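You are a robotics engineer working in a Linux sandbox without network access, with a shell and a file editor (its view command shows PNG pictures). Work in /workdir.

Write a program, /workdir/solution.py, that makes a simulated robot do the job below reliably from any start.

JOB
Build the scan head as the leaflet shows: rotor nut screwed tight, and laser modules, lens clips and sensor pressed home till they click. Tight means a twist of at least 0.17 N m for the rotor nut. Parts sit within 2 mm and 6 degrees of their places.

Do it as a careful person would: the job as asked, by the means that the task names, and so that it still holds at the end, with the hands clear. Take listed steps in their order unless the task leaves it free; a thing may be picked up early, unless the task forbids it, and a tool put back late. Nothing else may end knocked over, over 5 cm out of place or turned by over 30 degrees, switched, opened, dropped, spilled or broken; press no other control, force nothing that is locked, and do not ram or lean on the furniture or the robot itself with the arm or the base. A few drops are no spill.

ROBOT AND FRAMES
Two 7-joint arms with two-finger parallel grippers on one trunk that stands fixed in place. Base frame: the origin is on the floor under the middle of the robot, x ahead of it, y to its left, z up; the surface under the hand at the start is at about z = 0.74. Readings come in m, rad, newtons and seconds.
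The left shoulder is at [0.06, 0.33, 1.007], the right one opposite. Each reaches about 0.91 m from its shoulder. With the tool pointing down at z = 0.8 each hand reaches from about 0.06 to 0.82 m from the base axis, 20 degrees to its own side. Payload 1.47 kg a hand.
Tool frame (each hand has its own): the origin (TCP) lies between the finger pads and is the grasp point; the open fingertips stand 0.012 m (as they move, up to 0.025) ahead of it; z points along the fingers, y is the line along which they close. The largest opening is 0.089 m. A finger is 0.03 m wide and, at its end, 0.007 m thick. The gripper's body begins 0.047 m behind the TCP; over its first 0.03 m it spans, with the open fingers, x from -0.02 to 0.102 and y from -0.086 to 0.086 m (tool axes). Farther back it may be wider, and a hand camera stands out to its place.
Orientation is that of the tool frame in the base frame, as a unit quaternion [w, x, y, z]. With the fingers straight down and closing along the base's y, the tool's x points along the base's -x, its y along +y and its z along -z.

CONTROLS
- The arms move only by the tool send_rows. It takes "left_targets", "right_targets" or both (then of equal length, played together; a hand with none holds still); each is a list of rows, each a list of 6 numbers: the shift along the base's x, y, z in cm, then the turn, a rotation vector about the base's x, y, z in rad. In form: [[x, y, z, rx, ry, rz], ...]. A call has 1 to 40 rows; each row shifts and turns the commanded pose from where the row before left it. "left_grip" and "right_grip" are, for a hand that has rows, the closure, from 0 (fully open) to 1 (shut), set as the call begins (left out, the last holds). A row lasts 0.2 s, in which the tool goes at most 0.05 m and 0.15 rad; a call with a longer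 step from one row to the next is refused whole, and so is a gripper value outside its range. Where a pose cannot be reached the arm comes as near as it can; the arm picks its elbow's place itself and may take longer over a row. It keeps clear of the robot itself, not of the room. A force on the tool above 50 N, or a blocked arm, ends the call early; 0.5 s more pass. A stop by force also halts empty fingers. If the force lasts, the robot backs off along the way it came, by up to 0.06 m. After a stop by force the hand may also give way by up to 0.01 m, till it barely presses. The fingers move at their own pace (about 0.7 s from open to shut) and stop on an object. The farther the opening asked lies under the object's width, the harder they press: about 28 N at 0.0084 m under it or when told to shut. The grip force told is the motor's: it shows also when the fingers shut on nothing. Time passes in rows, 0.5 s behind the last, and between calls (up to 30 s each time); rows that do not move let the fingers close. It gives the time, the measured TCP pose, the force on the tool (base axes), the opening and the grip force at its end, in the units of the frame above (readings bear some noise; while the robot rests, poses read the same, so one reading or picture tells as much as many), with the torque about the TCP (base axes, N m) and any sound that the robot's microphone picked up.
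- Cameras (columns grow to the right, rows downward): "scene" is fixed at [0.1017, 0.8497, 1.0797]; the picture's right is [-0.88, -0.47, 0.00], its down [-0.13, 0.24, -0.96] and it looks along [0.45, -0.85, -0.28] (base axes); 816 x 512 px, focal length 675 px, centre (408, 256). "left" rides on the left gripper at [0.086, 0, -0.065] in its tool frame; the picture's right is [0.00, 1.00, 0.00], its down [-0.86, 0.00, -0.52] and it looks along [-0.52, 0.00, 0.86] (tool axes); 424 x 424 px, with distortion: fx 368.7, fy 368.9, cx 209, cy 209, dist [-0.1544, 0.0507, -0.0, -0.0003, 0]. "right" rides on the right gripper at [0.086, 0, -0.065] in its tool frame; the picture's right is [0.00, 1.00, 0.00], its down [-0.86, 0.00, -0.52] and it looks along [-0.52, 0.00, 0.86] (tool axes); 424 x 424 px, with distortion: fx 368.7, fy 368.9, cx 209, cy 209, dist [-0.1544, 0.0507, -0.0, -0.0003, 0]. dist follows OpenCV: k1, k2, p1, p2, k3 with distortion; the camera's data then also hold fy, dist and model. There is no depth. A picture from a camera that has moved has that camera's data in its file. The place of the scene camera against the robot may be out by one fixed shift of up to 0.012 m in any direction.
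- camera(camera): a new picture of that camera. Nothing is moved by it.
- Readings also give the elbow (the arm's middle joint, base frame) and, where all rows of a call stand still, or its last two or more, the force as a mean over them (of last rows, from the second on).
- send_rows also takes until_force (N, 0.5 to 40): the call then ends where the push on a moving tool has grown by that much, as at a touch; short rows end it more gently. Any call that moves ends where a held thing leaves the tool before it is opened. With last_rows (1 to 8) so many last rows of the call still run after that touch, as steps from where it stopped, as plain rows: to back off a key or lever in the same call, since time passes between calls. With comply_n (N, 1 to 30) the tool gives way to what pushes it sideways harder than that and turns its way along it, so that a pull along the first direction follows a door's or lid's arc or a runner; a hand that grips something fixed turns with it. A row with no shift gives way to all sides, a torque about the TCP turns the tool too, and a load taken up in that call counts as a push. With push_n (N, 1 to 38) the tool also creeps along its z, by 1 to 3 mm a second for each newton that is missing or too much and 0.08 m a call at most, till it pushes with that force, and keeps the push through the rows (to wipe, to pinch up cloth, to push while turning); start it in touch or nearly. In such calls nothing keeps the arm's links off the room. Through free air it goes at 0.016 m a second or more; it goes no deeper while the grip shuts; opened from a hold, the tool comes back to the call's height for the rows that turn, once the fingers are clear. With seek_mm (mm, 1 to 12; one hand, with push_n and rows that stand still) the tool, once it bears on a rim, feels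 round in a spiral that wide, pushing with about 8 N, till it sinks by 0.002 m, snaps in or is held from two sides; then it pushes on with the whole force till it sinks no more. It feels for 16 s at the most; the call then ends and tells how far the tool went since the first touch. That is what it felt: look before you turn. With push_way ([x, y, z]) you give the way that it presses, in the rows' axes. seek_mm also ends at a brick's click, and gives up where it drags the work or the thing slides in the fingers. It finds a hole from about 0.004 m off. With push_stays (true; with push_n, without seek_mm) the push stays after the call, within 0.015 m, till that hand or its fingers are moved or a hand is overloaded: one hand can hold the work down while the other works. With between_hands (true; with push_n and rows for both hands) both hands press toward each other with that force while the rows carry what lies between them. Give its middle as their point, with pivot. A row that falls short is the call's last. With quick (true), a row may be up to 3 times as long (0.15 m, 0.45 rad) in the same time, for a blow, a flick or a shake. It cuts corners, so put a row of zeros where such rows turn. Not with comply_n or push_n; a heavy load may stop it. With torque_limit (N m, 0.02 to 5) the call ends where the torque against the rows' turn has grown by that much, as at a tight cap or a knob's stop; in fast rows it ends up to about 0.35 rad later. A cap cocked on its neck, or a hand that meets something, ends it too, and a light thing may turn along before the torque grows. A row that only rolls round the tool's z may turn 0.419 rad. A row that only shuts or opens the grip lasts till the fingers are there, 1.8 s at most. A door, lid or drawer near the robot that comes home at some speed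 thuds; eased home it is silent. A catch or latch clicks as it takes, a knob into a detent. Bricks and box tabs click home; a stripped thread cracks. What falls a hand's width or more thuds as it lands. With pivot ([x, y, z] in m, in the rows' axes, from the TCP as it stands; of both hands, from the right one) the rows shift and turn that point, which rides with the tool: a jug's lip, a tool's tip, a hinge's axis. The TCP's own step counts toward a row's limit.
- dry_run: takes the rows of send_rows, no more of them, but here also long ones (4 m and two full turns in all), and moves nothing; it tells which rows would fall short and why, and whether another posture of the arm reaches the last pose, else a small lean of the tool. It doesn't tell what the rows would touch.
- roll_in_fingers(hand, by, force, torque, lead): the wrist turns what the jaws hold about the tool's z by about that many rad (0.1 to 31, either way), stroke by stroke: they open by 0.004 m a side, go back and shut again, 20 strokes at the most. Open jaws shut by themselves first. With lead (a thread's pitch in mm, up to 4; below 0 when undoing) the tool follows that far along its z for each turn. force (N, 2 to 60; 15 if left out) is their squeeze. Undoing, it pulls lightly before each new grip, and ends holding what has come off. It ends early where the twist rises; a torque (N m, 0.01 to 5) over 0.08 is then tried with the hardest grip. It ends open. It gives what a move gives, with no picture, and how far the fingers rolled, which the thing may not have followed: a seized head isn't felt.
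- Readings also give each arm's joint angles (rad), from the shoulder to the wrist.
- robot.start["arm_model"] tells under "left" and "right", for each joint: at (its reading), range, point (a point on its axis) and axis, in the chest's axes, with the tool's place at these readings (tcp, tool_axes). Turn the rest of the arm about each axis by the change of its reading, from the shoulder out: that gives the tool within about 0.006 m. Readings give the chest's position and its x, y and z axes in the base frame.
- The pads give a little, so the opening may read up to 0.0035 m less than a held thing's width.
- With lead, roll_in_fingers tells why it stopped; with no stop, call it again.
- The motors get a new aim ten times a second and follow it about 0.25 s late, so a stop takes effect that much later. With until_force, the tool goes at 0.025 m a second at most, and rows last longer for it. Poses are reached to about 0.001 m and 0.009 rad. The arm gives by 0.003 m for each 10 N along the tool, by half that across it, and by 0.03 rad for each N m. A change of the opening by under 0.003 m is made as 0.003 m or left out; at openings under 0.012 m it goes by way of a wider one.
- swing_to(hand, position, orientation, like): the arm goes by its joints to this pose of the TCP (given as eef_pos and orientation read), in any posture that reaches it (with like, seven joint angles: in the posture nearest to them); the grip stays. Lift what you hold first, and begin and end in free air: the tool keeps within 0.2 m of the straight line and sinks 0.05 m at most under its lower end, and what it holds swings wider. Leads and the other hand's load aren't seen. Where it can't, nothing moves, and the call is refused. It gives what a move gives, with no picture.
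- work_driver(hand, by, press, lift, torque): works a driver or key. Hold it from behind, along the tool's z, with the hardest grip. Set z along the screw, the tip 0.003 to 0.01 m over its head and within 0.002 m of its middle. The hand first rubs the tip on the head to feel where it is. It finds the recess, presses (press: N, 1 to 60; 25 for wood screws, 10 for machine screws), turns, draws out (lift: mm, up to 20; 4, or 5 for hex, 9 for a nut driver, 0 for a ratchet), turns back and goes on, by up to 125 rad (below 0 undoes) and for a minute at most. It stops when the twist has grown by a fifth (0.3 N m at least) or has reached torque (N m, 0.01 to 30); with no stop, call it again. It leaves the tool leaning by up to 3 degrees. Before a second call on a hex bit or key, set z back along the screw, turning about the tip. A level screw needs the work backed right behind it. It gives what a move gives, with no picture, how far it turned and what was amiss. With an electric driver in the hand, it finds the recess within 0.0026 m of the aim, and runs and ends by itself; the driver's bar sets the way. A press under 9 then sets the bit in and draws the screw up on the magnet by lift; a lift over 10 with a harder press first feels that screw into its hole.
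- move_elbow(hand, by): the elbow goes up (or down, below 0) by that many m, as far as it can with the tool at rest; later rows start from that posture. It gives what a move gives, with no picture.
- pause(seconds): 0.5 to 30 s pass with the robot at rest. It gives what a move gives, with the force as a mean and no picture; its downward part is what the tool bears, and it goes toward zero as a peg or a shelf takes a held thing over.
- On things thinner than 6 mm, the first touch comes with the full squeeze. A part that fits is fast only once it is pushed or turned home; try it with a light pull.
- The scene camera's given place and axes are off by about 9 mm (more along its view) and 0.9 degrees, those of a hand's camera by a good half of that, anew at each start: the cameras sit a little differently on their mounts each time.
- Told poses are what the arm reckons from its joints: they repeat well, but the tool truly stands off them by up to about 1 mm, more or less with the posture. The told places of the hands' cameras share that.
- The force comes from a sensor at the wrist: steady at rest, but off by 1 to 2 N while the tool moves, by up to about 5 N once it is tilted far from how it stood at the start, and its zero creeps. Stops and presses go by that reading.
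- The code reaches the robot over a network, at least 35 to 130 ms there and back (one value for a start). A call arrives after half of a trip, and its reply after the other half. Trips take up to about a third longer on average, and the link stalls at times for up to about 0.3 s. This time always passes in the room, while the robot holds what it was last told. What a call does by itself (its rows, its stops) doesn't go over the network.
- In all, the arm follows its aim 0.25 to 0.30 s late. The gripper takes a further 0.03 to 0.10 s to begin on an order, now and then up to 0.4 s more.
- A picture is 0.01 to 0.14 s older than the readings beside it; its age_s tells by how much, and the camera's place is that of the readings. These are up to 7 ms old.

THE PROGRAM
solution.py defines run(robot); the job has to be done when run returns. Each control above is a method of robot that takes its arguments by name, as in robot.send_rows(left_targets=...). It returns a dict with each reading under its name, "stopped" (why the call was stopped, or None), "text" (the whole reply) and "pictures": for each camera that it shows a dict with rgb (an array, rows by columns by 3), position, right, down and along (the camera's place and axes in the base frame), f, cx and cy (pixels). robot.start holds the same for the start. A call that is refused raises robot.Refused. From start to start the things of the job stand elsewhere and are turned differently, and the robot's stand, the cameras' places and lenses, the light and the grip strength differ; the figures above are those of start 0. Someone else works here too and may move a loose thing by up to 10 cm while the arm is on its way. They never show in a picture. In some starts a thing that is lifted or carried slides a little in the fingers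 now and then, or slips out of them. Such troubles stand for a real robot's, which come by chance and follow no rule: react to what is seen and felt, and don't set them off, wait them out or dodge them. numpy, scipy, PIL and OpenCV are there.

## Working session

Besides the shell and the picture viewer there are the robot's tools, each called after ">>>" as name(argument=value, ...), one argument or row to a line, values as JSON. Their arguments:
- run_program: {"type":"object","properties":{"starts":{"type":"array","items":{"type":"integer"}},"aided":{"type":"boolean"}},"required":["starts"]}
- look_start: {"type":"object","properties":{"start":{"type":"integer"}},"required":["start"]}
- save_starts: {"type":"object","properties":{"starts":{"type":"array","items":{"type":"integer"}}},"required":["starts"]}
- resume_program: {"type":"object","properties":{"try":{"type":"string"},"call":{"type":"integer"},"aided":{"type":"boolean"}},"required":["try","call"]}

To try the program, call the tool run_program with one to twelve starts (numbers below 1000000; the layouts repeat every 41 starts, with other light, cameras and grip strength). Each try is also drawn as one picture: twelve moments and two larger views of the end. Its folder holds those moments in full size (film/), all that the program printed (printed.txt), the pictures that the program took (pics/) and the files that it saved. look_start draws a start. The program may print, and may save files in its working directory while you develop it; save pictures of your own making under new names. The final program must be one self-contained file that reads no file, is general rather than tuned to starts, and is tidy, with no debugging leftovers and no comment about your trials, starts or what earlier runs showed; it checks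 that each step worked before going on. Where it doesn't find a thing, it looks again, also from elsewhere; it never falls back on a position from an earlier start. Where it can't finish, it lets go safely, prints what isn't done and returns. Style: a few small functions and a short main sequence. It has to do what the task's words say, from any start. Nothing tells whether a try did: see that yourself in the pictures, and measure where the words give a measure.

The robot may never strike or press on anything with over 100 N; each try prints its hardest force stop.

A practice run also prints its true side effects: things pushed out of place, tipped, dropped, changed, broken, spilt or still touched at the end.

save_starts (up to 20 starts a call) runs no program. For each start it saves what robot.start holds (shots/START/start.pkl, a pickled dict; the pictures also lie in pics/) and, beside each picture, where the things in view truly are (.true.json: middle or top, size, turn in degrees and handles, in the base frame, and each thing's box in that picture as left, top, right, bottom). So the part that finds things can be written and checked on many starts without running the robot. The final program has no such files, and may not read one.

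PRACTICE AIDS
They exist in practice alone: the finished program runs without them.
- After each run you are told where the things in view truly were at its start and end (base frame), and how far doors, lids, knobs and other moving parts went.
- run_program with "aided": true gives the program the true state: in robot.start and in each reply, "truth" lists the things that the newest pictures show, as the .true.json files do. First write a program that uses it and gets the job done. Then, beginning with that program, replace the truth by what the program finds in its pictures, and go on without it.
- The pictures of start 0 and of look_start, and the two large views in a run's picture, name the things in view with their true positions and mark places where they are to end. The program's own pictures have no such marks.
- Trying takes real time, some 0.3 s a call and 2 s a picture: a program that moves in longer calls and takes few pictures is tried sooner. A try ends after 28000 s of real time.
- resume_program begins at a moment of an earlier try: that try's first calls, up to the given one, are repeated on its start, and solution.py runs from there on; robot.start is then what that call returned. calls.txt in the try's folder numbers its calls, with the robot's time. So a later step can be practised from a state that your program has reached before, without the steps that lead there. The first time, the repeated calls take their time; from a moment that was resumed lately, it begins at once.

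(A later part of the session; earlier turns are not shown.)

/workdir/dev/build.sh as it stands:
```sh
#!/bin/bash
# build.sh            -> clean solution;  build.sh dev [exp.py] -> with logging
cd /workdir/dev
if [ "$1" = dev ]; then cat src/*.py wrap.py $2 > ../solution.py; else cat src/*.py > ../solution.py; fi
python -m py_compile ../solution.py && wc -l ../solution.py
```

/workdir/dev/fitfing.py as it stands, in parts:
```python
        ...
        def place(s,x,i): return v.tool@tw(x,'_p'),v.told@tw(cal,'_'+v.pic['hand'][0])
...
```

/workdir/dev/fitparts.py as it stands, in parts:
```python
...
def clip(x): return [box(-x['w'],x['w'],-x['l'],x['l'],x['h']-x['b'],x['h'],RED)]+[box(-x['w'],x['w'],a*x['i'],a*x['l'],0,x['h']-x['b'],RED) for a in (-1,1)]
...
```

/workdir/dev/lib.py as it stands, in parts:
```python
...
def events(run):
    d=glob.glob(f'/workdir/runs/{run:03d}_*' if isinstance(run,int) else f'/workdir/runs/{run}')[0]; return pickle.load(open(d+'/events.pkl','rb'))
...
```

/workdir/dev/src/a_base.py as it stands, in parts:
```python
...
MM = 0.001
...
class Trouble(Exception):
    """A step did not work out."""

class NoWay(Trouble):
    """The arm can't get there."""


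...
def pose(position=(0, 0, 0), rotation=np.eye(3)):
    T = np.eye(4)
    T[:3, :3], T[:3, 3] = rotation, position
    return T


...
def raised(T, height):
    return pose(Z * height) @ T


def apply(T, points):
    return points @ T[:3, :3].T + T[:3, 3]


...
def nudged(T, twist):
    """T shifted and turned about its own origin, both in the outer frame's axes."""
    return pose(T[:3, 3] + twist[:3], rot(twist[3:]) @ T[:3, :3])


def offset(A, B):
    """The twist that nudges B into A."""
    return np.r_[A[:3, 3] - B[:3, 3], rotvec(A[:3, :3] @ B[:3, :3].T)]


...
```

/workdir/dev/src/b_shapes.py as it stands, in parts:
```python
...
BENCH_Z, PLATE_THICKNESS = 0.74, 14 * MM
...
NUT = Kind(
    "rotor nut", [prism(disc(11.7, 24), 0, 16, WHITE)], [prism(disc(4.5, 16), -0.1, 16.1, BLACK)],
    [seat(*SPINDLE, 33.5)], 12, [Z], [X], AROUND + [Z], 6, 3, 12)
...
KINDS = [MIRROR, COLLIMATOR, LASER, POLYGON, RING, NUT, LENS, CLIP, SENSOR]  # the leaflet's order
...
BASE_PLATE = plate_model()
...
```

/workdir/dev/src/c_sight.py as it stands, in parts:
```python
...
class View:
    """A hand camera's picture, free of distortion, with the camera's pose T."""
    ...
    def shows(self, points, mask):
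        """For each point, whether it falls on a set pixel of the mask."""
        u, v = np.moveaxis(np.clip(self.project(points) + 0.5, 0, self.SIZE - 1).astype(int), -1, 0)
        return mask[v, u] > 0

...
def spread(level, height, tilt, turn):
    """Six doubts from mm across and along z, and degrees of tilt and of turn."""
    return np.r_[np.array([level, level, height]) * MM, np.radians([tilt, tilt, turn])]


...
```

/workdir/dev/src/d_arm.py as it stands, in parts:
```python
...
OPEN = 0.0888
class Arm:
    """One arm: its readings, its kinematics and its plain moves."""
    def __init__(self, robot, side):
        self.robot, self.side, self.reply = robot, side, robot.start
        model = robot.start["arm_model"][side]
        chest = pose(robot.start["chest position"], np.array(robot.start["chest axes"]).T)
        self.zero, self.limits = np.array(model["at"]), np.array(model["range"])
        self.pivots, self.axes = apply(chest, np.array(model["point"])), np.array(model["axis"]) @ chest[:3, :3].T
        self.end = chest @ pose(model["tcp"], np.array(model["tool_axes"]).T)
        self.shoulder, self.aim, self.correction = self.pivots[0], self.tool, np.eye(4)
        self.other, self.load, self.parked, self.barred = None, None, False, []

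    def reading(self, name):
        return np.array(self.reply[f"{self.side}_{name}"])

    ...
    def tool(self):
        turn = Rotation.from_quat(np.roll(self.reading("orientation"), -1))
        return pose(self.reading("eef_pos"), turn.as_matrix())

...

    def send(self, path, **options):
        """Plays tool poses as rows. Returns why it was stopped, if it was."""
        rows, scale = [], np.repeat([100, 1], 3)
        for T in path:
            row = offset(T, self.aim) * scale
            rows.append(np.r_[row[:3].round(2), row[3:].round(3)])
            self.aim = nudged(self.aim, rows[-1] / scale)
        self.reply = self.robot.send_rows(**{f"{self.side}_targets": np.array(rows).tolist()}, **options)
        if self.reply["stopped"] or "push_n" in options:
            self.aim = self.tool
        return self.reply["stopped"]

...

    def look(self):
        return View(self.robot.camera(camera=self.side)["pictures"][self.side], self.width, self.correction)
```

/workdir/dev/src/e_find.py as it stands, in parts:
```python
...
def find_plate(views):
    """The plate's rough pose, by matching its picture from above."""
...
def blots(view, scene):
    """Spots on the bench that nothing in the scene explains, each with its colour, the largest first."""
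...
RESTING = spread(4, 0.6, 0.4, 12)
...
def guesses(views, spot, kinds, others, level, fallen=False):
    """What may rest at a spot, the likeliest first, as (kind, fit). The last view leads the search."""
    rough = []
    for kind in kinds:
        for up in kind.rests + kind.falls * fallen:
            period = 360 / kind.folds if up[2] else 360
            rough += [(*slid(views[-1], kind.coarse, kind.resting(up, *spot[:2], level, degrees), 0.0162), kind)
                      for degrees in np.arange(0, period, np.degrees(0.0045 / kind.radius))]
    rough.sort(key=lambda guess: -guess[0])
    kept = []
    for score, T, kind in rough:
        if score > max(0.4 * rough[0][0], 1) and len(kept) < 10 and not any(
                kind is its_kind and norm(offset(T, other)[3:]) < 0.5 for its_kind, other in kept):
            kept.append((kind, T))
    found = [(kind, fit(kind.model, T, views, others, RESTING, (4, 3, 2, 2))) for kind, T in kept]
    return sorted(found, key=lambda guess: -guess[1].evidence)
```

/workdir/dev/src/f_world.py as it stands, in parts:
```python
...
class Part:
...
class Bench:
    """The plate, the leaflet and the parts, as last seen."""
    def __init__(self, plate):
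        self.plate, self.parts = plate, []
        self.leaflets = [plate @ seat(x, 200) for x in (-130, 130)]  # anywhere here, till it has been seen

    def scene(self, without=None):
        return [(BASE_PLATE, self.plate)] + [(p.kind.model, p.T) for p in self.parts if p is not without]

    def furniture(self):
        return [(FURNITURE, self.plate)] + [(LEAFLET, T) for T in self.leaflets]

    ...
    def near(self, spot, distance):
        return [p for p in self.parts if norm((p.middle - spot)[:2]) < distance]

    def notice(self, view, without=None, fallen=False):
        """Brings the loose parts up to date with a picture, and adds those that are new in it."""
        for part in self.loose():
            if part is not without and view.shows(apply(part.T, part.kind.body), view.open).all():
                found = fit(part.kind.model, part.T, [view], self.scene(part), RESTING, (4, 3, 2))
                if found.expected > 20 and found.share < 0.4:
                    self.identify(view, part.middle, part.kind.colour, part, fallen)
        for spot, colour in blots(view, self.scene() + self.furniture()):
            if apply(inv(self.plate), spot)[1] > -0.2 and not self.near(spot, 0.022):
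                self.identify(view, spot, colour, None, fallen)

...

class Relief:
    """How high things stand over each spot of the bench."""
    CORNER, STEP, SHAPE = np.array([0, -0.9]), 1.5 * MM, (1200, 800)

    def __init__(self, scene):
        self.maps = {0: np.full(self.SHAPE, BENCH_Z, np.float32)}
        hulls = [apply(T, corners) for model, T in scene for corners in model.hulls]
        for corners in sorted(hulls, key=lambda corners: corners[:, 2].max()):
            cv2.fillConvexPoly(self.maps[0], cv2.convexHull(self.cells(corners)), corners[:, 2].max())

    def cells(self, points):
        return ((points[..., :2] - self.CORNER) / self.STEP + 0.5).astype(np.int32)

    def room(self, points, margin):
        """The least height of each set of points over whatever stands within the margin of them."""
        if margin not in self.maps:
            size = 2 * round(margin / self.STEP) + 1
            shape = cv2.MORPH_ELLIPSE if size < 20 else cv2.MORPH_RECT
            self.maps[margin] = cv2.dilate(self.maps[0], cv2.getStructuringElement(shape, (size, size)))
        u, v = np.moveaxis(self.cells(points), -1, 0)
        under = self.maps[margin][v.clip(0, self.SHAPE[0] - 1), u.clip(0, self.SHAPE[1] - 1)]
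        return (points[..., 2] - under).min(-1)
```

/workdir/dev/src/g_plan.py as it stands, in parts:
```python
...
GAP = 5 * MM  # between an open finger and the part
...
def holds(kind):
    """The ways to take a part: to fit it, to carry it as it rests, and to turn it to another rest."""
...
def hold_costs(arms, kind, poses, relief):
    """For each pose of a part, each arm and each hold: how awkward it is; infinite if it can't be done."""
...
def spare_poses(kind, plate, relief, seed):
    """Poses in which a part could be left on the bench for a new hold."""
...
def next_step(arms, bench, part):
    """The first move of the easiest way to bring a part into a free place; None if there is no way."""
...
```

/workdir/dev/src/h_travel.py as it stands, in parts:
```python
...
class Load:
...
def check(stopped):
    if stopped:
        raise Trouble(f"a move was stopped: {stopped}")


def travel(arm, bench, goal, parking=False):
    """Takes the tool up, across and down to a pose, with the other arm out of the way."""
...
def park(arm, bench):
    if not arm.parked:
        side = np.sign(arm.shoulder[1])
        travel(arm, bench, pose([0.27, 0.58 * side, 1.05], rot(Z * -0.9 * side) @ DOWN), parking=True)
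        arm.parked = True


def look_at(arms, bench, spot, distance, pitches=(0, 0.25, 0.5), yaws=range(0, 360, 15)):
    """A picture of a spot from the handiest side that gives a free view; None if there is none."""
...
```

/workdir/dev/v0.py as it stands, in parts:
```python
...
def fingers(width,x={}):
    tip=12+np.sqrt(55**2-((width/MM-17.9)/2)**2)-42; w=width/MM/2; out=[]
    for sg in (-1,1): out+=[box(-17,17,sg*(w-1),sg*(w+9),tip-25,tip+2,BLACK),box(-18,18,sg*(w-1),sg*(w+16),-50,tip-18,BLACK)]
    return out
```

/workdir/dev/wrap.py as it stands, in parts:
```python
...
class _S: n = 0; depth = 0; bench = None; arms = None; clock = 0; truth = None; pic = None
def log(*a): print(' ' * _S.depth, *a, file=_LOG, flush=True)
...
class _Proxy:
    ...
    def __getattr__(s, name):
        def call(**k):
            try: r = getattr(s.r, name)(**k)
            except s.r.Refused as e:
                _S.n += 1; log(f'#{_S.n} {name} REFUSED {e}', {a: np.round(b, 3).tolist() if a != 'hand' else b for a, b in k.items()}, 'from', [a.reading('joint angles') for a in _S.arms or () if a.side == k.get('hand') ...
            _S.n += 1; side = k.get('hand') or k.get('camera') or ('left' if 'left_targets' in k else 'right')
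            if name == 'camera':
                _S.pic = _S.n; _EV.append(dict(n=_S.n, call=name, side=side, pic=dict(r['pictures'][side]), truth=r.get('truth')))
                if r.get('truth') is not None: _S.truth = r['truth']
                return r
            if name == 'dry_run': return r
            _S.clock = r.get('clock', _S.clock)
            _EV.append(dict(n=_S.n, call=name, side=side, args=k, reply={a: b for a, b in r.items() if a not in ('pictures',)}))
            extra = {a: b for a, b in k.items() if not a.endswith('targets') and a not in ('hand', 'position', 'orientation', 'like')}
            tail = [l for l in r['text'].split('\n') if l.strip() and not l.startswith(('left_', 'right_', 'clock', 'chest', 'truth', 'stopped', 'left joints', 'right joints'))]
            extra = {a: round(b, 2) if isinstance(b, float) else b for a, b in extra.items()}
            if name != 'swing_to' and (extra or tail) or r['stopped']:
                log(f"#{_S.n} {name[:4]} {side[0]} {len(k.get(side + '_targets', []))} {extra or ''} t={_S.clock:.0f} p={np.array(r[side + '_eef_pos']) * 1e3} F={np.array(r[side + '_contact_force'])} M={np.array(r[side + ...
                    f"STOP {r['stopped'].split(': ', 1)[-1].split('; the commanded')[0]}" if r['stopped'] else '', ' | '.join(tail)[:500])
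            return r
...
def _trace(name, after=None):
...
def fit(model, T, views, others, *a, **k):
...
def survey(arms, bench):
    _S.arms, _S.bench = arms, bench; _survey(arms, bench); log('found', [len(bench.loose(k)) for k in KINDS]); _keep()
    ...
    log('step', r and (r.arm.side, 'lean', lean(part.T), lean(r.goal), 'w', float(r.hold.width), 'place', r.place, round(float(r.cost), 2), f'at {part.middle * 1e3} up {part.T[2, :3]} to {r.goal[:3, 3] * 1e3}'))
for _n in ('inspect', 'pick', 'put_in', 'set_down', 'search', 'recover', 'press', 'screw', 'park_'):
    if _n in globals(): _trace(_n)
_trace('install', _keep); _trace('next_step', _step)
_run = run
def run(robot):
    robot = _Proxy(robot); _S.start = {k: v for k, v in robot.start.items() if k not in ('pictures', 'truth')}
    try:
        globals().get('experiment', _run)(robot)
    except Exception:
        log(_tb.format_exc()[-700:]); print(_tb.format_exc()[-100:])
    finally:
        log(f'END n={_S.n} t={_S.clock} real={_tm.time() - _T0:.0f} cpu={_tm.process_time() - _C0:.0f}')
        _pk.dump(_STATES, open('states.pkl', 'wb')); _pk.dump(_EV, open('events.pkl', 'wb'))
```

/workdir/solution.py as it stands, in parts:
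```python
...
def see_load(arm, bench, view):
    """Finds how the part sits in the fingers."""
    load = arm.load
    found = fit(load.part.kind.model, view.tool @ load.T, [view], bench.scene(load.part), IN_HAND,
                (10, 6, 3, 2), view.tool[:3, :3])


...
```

```bash
cd /workdir/dev
python - <<'E'
p='src/e_find.py'; s=open(p).read()
s=s.replace('''    return sorted(found, key=lambda guess: -guess[1].evidence)''','''    return sorted(found, key=lambda guess: 0.6 * (max(guess[0].rests @ guess[1].T[2, :3]) < 0.9) - guess[1].evidence)''')
open(p,'w').write(s)
p='src/f_world.py'; s=open(p).read()
a=s.index("    def notice("); b=s.index("class Relief")
s=s[:a]+'''    def notice(self, view, without=None):
        """Brings the loose parts up to date with a picture, and adds those that are new in it."""
        for part in self.loose():
            if part is not without and view.shows(apply(part.T, part.kind.body), view.open).all():
                found = fit(part.kind.model, part.T, [view], self.scene(part), RESTING, (4, 3, 2))
                if found.expected > 20 and found.share < 0.4:
                    self.identify(view, part.middle, part.kind.colour, part)
        for spot, colour in blots(view, self.scene() + self.furniture()):
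            if apply(inv(self.plate), spot)[1] > -0.2 and not self.near(spot, 0.022):
                self.identify(view, spot, colour)

    def identify(self, view, spot, colour, old=None):
        """Notes the part that a picture shows at a spot, in place of the old note. Returns it, if there is one."""
        kinds = [kind for kind in KINDS if kind.colour == colour]
        for kind, found in guesses([view], spot, kinds, self.scene(old), BENCH_Z, self.upset)[:1]:
            if view.shows(apply(found.T, kind.body), view.open).all() and found.evidence > 1.7:
                self.parts = [p for p in self.parts if p is not old] + [Part(kind, found.T)]
                return self.parts[-1]

    def lose(self, part):
        self.parts.remove(part)
        self.lost, self.upset = part.middle, True


'''+s[b:]
s=s.replace("""        self.leaflets = [plate""","""        self.lost, self.upset = plate[:3, 3], False  # where a part last went missing; whether any may have fallen
        self.leaflets = [plate""")
open(p,'w').write(s)

p='src/d_arm.py'; s=open(p).read()
a=s.index("    def send("); b=s.index("    def look(")
s=s[:a]+'''    def call(self, control, **arguments):
        """Uses a control of the robot. Returns why it was stopped, if it was."""
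        try:
            self.reply = getattr(self.robot, control)(**arguments)
        except self.robot.Refused as refusal:
            raise NoWay(refusal)
        self.heard += self.reply.get("heard", "")
        return self.reply["stopped"]

    def send(self, path, **options):
        """Plays tool poses as rows."""
        rows, scale = [], np.repeat([100, 1], 3)
        for T in path:
            row = offset(T, self.aim) * scale
            rows.append(np.r_[row[:3].round(2), row[3:].round(3)])
            self.aim = nudged(self.aim, rows[-1] / scale)
        stopped = self.call("send_rows", **{f"{self.side}_targets": np.array(rows).tolist()}, **options)
        if stopped or "push_n" in options:
            self.aim = self.tool
        return stopped

    def move(self, goal, step=0.04, **options):
        """Goes straight to a pose."""
        way = offset(goal, self.aim)
        count = min(int(max(norm(way[:3]) / step, norm(way[3:]) / 0.1)) + 1, 40)
        return self.send([nudged(self.aim, way * (i + 1) / count) for i in range(count)], **options)

    def grip(self, width):
        self.send([self.aim], **{f"{self.side}_grip": float(np.clip(1 - width / OPEN, 0, 1))})

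    def swing(self, goal, joints):
        stopped = self.call("swing_to", hand=self.side, position=goal[:3, 3].tolist(), like=joints.tolist(),
                            orientation=np.roll(Rotation.from_matrix(goal[:3, :3]).as_quat(), 1).tolist())
        self.aim = self.tool if stopped else goal
        return stopped

'''+s[b:]
s=s.replace("self.other, self.load, self.parked, self.barred = None, None, False, []","self.other, self.load, self.parked, self.barred, self.heard = None, None, False, [], \"\"")
open(p,'w').write(s)
E
python - <<'E'
import pickle
E=pickle.load(open('/workdir/runs/015_start0/events.pkl','rb')); print([repr(e['reply']['heard']) for e in E if 'heard' in e.get('reply',{})])
E
cat >> src/h_travel.py <<'E'


def inspect(arms, bench, part):
    """Settles from close by what a loose part is and how it lies; one on its side is seen from its top or foot."""
    top = np.degrees(np.arctan2(part.T[1, 2], part.T[0, 2])) + np.add.outer((0, 180), range(-40, 41, 20)).ravel()
    view = abs(part.T[2, 2]) < 0.5 and look_at(arms, bench, part.middle, 0.19, (0, 0.2), top)
    view = view or look_at(arms, bench, part.middle, 0.19) or look_at(arms, bench, part.middle, 0.3)
    seen = view and bench.identify(view, part.middle, part.kind.colour, part)
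    if not seen:
        bench.lose(part)
    if view:
        bench.notice(view, seen)
    return seen


def search(arms, bench, kind):
    """Looks for a missing part: among those of which there are too many, then outward from where one was lost."""
    for part in bench.loose():
        if part in bench.parts and sum(p.kind is part.kind for p in bench.parts) > len(part.kind.seats):
            inspect(arms, bench, part)
    spots = apply(bench.plate, np.array(list(product(np.linspace(-0.38, 0.38, 5), (-0.13, 0.02, 0.17, 0.3), [-0.014]))))
    spots = [np.r_[bench.lost[:2], BENCH_Z], *sorted(spots, key=lambda spot: norm(spot - bench.lost))]
    for pitches, yaws in (((0.4, 0.2), range(0, 360, 15)), ((0, 0.2), range(30, 151, 15)), ((0, 0.2), range(210, 331, 15))):
        for spot in spots:
            if bench.loose(kind):
                return
            view = look_at(arms, bench, spot, 0.29, pitches, yaws)
            if view:
                bench.notice(view)
        bench.upset = True
    raise Lost(f"a {kind.name} was not found")
E
cat > src/i_acts.py <<'E'


# ---------------------------------------------------------------- handling parts

IN_HAND = np.r_[np.array([1.5, 0.3, 1]) * MM, np.radians([0.7, 3, 0.7])]
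NUT_PITCH, NUT_TWIST = 1.0, 0.26  # mm a turn, N m


def draw_back(arm, width):
    arm.grip(width + 2 * GAP)
    arm.move(raised(arm.aim, 0.04))


def pick(arm, bench, part, hold):
    """Takes a part off the bench, after a last look at it."""
    kind = part.kind
    arm.grip(hold.width + 2 * GAP)
    travel(arm, bench, raised(part.T @ hold.G, 0.035))
    view = arm.look()
    found = fit(kind.model, part.T, [view], bench.scene(part), RESTING, (8, 5, 3, 2))
    rivals = guesses([view], part.middle, [kind], bench.scene(part), BENCH_Z)
    if found.share < 0.45 or any(rival.evidence > found.evidence + 0.8 for _, rival in rivals):
        raise Trouble(f"a {kind.name} doesn't lie as it seemed to")
    part.T = found.T
    stopped = arm.send([raised(part.T @ hold.G, height) for height in (0.028, 0)], until_force=5)
    if not stopped:
        arm.grip(0)
    if stopped or abs(arm.width - hold.width) > 2 * MM:
        arm.barred.append(arm.reading("joint angles"))
        draw_back(arm, hold.width)
        raise Trouble(f"the fingers missed a {kind.name}")
    T = inv(arm.tool) @ part.T
    arm.load = Load(part, hold, pose([T[0, 3], inv(hold.G)[1, 3], T[2, 3]], hold.G[:3, :3].T))
    see_load(arm, bench, arm.look())
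    check(arm.move(raised(arm.aim, 0.03)))
    see_load(arm, bench, arm.look())


def see_load(arm, bench, view):
    """Finds how the part sits in the fingers."""
    load = arm.load
    if arm.width < load.hold.width - 3 * MM:
        raise Trouble(f"a {load.part.kind.name} has slipped out")
    found = fit(load.part.kind.model, view.tool @ load.T, [view], bench.scene(load.part), IN_HAND,
                (10, 6, 3, 2), view.tool[:3, :3])


def let_go(arm):
    load, arm.load = arm.load, None
    load.part.T = arm.tool @ load.T
    draw_back(arm, load.hold.width)


def lower(arm, goal, start, force):
    """Lowers the held part to a pose till it bears; returns how far above that pose it is."""
    path = [raised(goal, height) @ inv(arm.load.T) for height in np.arange(start, -0.0025, -0.002)]
    arm.send(path, until_force=force)
    return above(arm, goal)


def above(arm, goal):
    if arm.width < arm.load.hold.width - 3 * MM:
        raise Trouble(f"a {arm.load.part.kind.name} has slipped out")
    return offset(arm.tool @ arm.load.T, goal)[2]


def set_down(arm, bench, goal):
    """Leaves the held part on the bench."""
    travel(arm, bench, raised(goal, 0.04) @ inv(arm.load.T))
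    see_load(arm, bench, arm.look())
    if lower(arm, goal, 0.012, 3) > 0.009:
        raise Trouble("something is in the way on the bench")
    middle = apply(goal, arm.load.part.kind.middle)
    part = arm.load.part
    let_go(arm)
    part.T = pose(part.T[:3, 3] + Z * (middle - part.middle)[2], part.T[:3, :3])


def line_up(arm, bench, place):
    """Brings the held part over its place. Returns the place as the camera sees it from there."""
    part = arm.load.part
    travel(arm, bench, raised(place, (part.kind.entry + 9) * MM) @ inv(arm.load.T))
    view = arm.look()
    see_load(arm, bench, view)
    others = bench.scene(part)[1:] + [(part.kind.model, view.tool @ arm.load.T)]
    found = fit(BASE_PLATE, bench.plate, [view], others, spread(2, 1, 0.3, 0.3), (8, 5, 3, 2))
    return found.T @ inv(bench.plate) @ place if found.share > 0.6 else place


def screw(arm):
    """Turns the nut on till the wrist feels that it is tight."""
    for _ in range(3):
        stopped = arm.call("roll_in_fingers", hand=arm.side, by=22, force=25, torque=NUT_TWIST, lead=NUT_PITCH)
        arm.aim = arm.tool
        if stopped and "torque" in stopped:
            return True
    return False


def put_in(arm, bench, place, number):
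    """Puts the held part into its place by sight and feel, lets go and checks it."""
    part, kind = arm.load.part, arm.load.part.kind
    seen, arm.heard = line_up(arm, bench, place), ""
    rest = raised(seen, 6.5 * MM * (kind is NUT))
    if lower(arm, rest, (kind.entry + 4) * MM - (rest - seen)[2, 3], 4) > 1.5 * MM or kind.clicks:
        arm.send([arm.aim], push_n=18 if kind.clicks else 8, seek_mm=3)
    if above(arm, rest) > 4.5 * MM:
        raise Trouble(f"a {kind.name} did not go in")
    if kind is NUT:
        screw(arm)
    let_go(arm)
    part.place = number
    found = fit(kind.model, seen, [arm.look()], bench.scene(part), spread(2, 2, 2, 4), (8, 5, 3, 2))
    part.T = place


def recover(arm, bench):
    """Leaves the hand empty after a step that went wrong."""
    for seed in range(10, 14):
        if arm.load and arm.width < 3 * MM:
            arm.load.part.T = arm.tool @ arm.load.T
            bench.lose(arm.load.part)
            arm.load = None
        if not arm.load:
            return
        part, bench.upset = arm.load.part, True
        relief = bench.relief(part)
        spare = spare_poses(part.kind, bench.plate, relief, seed)
        costs = hold_costs([arm], part.kind, spare, relief)[:, 0, holds(part.kind).index(arm.load.hold)]
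        with suppress(Trouble):
            set_down(arm, bench, spare[(costs + 5 * norm(spare[:, :3, 3] - arm.aim[:3, 3], axis=1)).argmin()])
E
cat > src/z_main.py <<'E'


# ---------------------------------------------------------------- the job

def install(arms, bench, kind):
    """Brings one part of a kind into a free place, by way of the bench if it needs a new hold."""
    setbacks = 0
    for _ in range(16):
        try:
            if not bench.loose(kind):
                search(arms, bench, kind)
            loose = sorted(bench.loose(kind), key=lambda p: norm(p.middle - bench.plate[:3, 3]) - p.T[2, 2])
            part = inspect(arms, bench, loose[setbacks // 2 % len(loose)])
            if not part or part.kind is not kind:
                continue
            step = next_step(arms, bench, part)
            if not step:
                for arm in arms:
                    arm.barred.clear()
                raise Trouble(f"there is no way to take a {kind.name}")
            pick(step.arm, bench, part, step.hold)
            if step.place is not None:
                return put_in(step.arm, bench, step.goal, step.place)
            set_down(step.arm, bench, step.goal)
        except Trouble:
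            setbacks += 1
            for arm in arms:
                recover(arm, bench)
    raise Lost(f"a {kind.name} could not be put in")


def run(robot):
    arms = left, right = Arm(robot, "left"), Arm(robot, "right")
    left.other, right.other = right, left
    bench = Bench(find_plate([View(robot.start["pictures"][arm.side], arm.width, arm.correction) for arm in arms]))
    survey(arms, bench)
    for kind in KINDS:
        for _ in kind.seats:
            install(arms, bench, kind)
    for arm in arms:
        park(arm, bench)
E
python - <<'E'
p='src/a_base.py'; s=open(p).read()
s=s.replace('''class NoWay(''','''class Lost(Exception):
    """The job can't be finished."""


class NoWay(''')
open(p,'w').write(s)
p='wrap.py'; s=open(p).read()
s=s.replace("if _n in globals(): _trace(_n)","if _n in globals(): _trace(_n)")
s=s.replace("""('inspect', 'pick', 'put_in', 'set_down', 'search', 'recover', 'press', 'screw', 'park_')""","""('inspect', 'pick', 'put_in', 'set_down', 'search', 'press', 'screw', 'find_fallen')""")
s=s.replace("""                _S.n += 1; log(f'#{_S.n} {name} REFUSED""","""                _S.n += 1; _EV.append(dict(n=_S.n, call='refused')); log(f'#{_S.n} {name} REFUSED""")
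s=s.replace("""truth=r.get('truth')))
""","""truth=r.get('truth'), arm=[dict(width=a.width, correction=a.correction) for a in _S.arms or () if a.side == side]))
""")
s=s.replace("""_run = run
""","""_lose = Bench.lose
def _dlose(s, part): log('LOSE', part.kind.name, part.middle * 1e3); _lose(s, part)
Bench.lose = _dlose
_run = run
""")
s=s.replace("""        _pk.dump(_STATES""","""        if _S.bench: print('seated', [sum(p.kind is k and p.place is not None for p in _S.bench.parts) for k in KINDS], 'real', round(_tm.time() - _T0))
        _pk.dump(_STATES""")
open(p,'w').write(s)
E
./build.sh dev
```

```text
["'snap'", "'snap'", "'snap'"]
1317 ../solution.py
```

>>> run_program(
  starts=[1,2],
  aided=true,
)

```text
start 1: the program ran to its end; ended at 1621 s after 746 calls; force stops 0; side effects: none; picture: runs/020_start1/film.png
truly, at the start (base frame, m): collimator lens middle [0.413, 0.057, 0.756], turned 10.0 degrees; beam mirror middle [0.376, 0.171, 0.757], turned -20.0 degrees; collimator lens middle [0.714, -0.034, 0.756], turned -166.0 degrees; beam mirror middle [0.448, 0.1, 0.757], turned 153.0 degrees; collimator lens middle [0.689, -0.183, 0.756], turned 68.0 degrees; beam mirror middle [0.635, 0.183, 0.757], turned -98.0 degrees; collimator lens middle [0.752, 0.007, 0.756], turned -106.0 degrees; beam mirror middle [0.465, 0.155, 0.757], turned 116.0 degrees; polygon mirror middle [0.415, -0.387, 0.746], turned 61.0 degrees; clamp ring middle [0.405, -0.513, 0.744], turned -33.0 degrees; long scan lens middle [0.38, -0.113, 0.753], turned 113.0 degrees; laser module middle [0.561, 0.253, 0.75], turned 115.0 degrees; laser module middle [0.529, 0.111, 0.75], turned 130.0 degrees; laser module middle [0.661, 0.126, 0.75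], turned -122.0 degrees; laser module middle [0.806, 0.253, 0.75], turned -4.0 degrees; rotor nut middle [0.651, -0.314, 0.748], turned -85.0 degrees
truly, at the end (base frame, m): collimator lens middle [0.54, 0.015, 0.77], turned -90.0 degrees; beam mirror middle [0.595, -0.136, 0.771], turned -45.0 degrees; collimator lens middle [0.54, -0.035, 0.77], turned -90.0 degrees; beam mirror middle [0.595, 0.015, 0.771], turned -45.0 degrees; collimator lens middle [0.539, -0.135, 0.77], turned -90.0 degrees; beam mirror middle [0.594, -0.085, 0.771], turned -45.0 degrees; collimator lens middle [0.54, -0.085, 0.77], turned 90.0 degrees; beam mirror middle [0.595, -0.035, 0.771], turned -45.0 degrees; polygon mirror middle [0.612, -0.225, 0.774], turned -45.0 degrees; clamp ring middle [0.612, -0.225, 0.784], turned 87.0 degrees; long scan lens middle [0.528, -0.22, 0.767], turned -90.0 degrees; laser module middle [0.481, -0.085, 0.769], turned -90.0 degrees; laser module middle [0.482, 0.015, 0.769], turned -90.0 degrees; laser module middle [0.481, -0.035, 0.769], turned -90.0 degrees; laser module middle [0.481, -0.135, 0.769], turned -91.0 degrees; rotor nut middle [0.612, -0.225, 0.796], turned -1.0 degrees
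seated [4, 4, 4, 1, 1, 1, 1, 2, 1] real 1107

start 2: the program ran to its end; ended at 1109 s after 524 calls; force stops 0; side effects: none; picture: runs/020_start2/film.png
truly, at the start (base frame, m): collimator lens middle [0.755, 0.132, 0.756], turned 15.0 degrees; beam mirror middle [0.542, 0.317, 0.757], turned 49.0 degrees; collimator lens middle [0.532, 0.267, 0.756], turned 167.0 degrees; beam mirror middle [0.756, 0.014, 0.757], turned -170.0 degrees; collimator lens middle [0.381, 0.282, 0.756], turned 82.0 degrees; beam mirror middle [0.783, 0.206, 0.757], turned -77.0 degrees; collimator lens middle [0.468, 0.285, 0.756], turned 133.0 degrees; beam mirror middle [0.641, 0.187, 0.757], turned 177.0 degrees; polygon mirror middle [0.444, -0.25, 0.746], turned 6.0 degrees; clamp ring middle [0.495, -0.329, 0.744], turned 49.0 degrees; long scan lens middle [0.596, -0.318, 0.753], turned 162.0 degrees; laser module middle [0.395, 0.203, 0.75], turned -112.0 degrees; laser module middle [0.521, 0.195, 0.75], turned -102.0 degrees; laser module middle [0.645, 0.373, 0.75], turned -101.0 degrees; laser module middle [0.69, 0.254, 0.75], turned -8.0 degrees; rotor nut middle [0.4, -0.348, 0.748], turned -24.0 degrees
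truly, at the end (base frame, m): beam mirror middle [0.595, -0.035, 0.771], turned -45.0 degrees; beam mirror middle [0.595, 0.065, 0.771], turned -45.0 degrees; collimator lens middle [0.54, -0.035, 0.77], turned -90.0 degrees; beam mirror middle [0.595, 0.015, 0.771], turned -45.0 degrees; collimator lens middle [0.54, 0.015, 0.77], turned -90.0 degrees; beam mirror middle [0.595, 0.115, 0.771], turned -45.0 degrees; polygon mirror middle [0.444, -0.25, 0.746], turned 6.0 degrees; clamp ring middle [0.495, -0.329, 0.744], turned 49.0 degrees; long scan lens middle [0.596, -0.318, 0.753], turned 162.0 degrees; laser module middle [0.482, 0.065, 0.77], turned -91.0 degrees; laser module middle [0.482, -0.035, 0.769], turned -90.0 degrees; laser module middle [0.481, 0.016, 0.769], turned -90.0 degrees; rotor nut middle [0.4, -0.348, 0.748], turned -24.0 degrees; lens clip middle [0.402, -0.064, 0.747], turned -18.0 degrees; lens clip middle [0.566, -0.23, 0.747], turned -179.0 degrees; beam sensor middle [0.64, -0.261, 0.749], turned 106.0 degrees
se Lost(f"a {kind.name} could not be put in")
<run_path>.Lost: a polygon mirror could not be put in

seated [4, 4, 4, 0, 0, 0, 0, 0, 0] real 882
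```

```bash
cd /workdir; ls dev dev/src runs | head -100; wc -l dev/src/*
```

```text
dev:
bench0.pkl
bench1.pkl
bench10.pkl
bench11.pkl
bench2.pkl
bench3.pkl
bench4.pkl
bench5.pkl
bench6.pkl
bench7.pkl
bench8.pkl
bench9.pkl
build.sh
cal.pkl
env.sh
exp1.py
explib.py
fitfing.py
fitparts.py
fitplate.py
geo.py
layouts.pkl
layouts.py
lib.py
mont.py
plate.pkl
show.py
src
t1.py
t2.py
t3.py
t4.py
t5.py
t6.py
t7.py
t8.py
t9.py
v0.py
wrap.py
x1.py

dev/src:
a_base.py
b_shapes.py
c_sight.py
d_arm.py
e_find.py
f_world.py
g_plan.py
h_travel.py
i_acts.py
z_main.py

runs:
003_start5
004_start0
005_start0
006_start0
007_start0
007_start1
008_start10
008_start11
008_start2
008_start3
008_start4
008_start5
008_start6
008_start7
008_start8
008_start9
009_start0
010_start0
011_start0
012_start0
013_start0
014_start0
015_start0
016_start0
017_start0
018_start0
019_start0
020_start1
020_start2
   84 dev/src/a_base.py
  204 dev/src/b_shapes.py
  181 dev/src/c_sight.py
  104 dev/src/d_arm.py
  109 dev/src/e_find.py
   84 dev/src/f_world.py
  127 dev/src/g_plan.py
  149 dev/src/h_travel.py
  131 dev/src/i_acts.py
   41 dev/src/z_main.py
 1214 total
```

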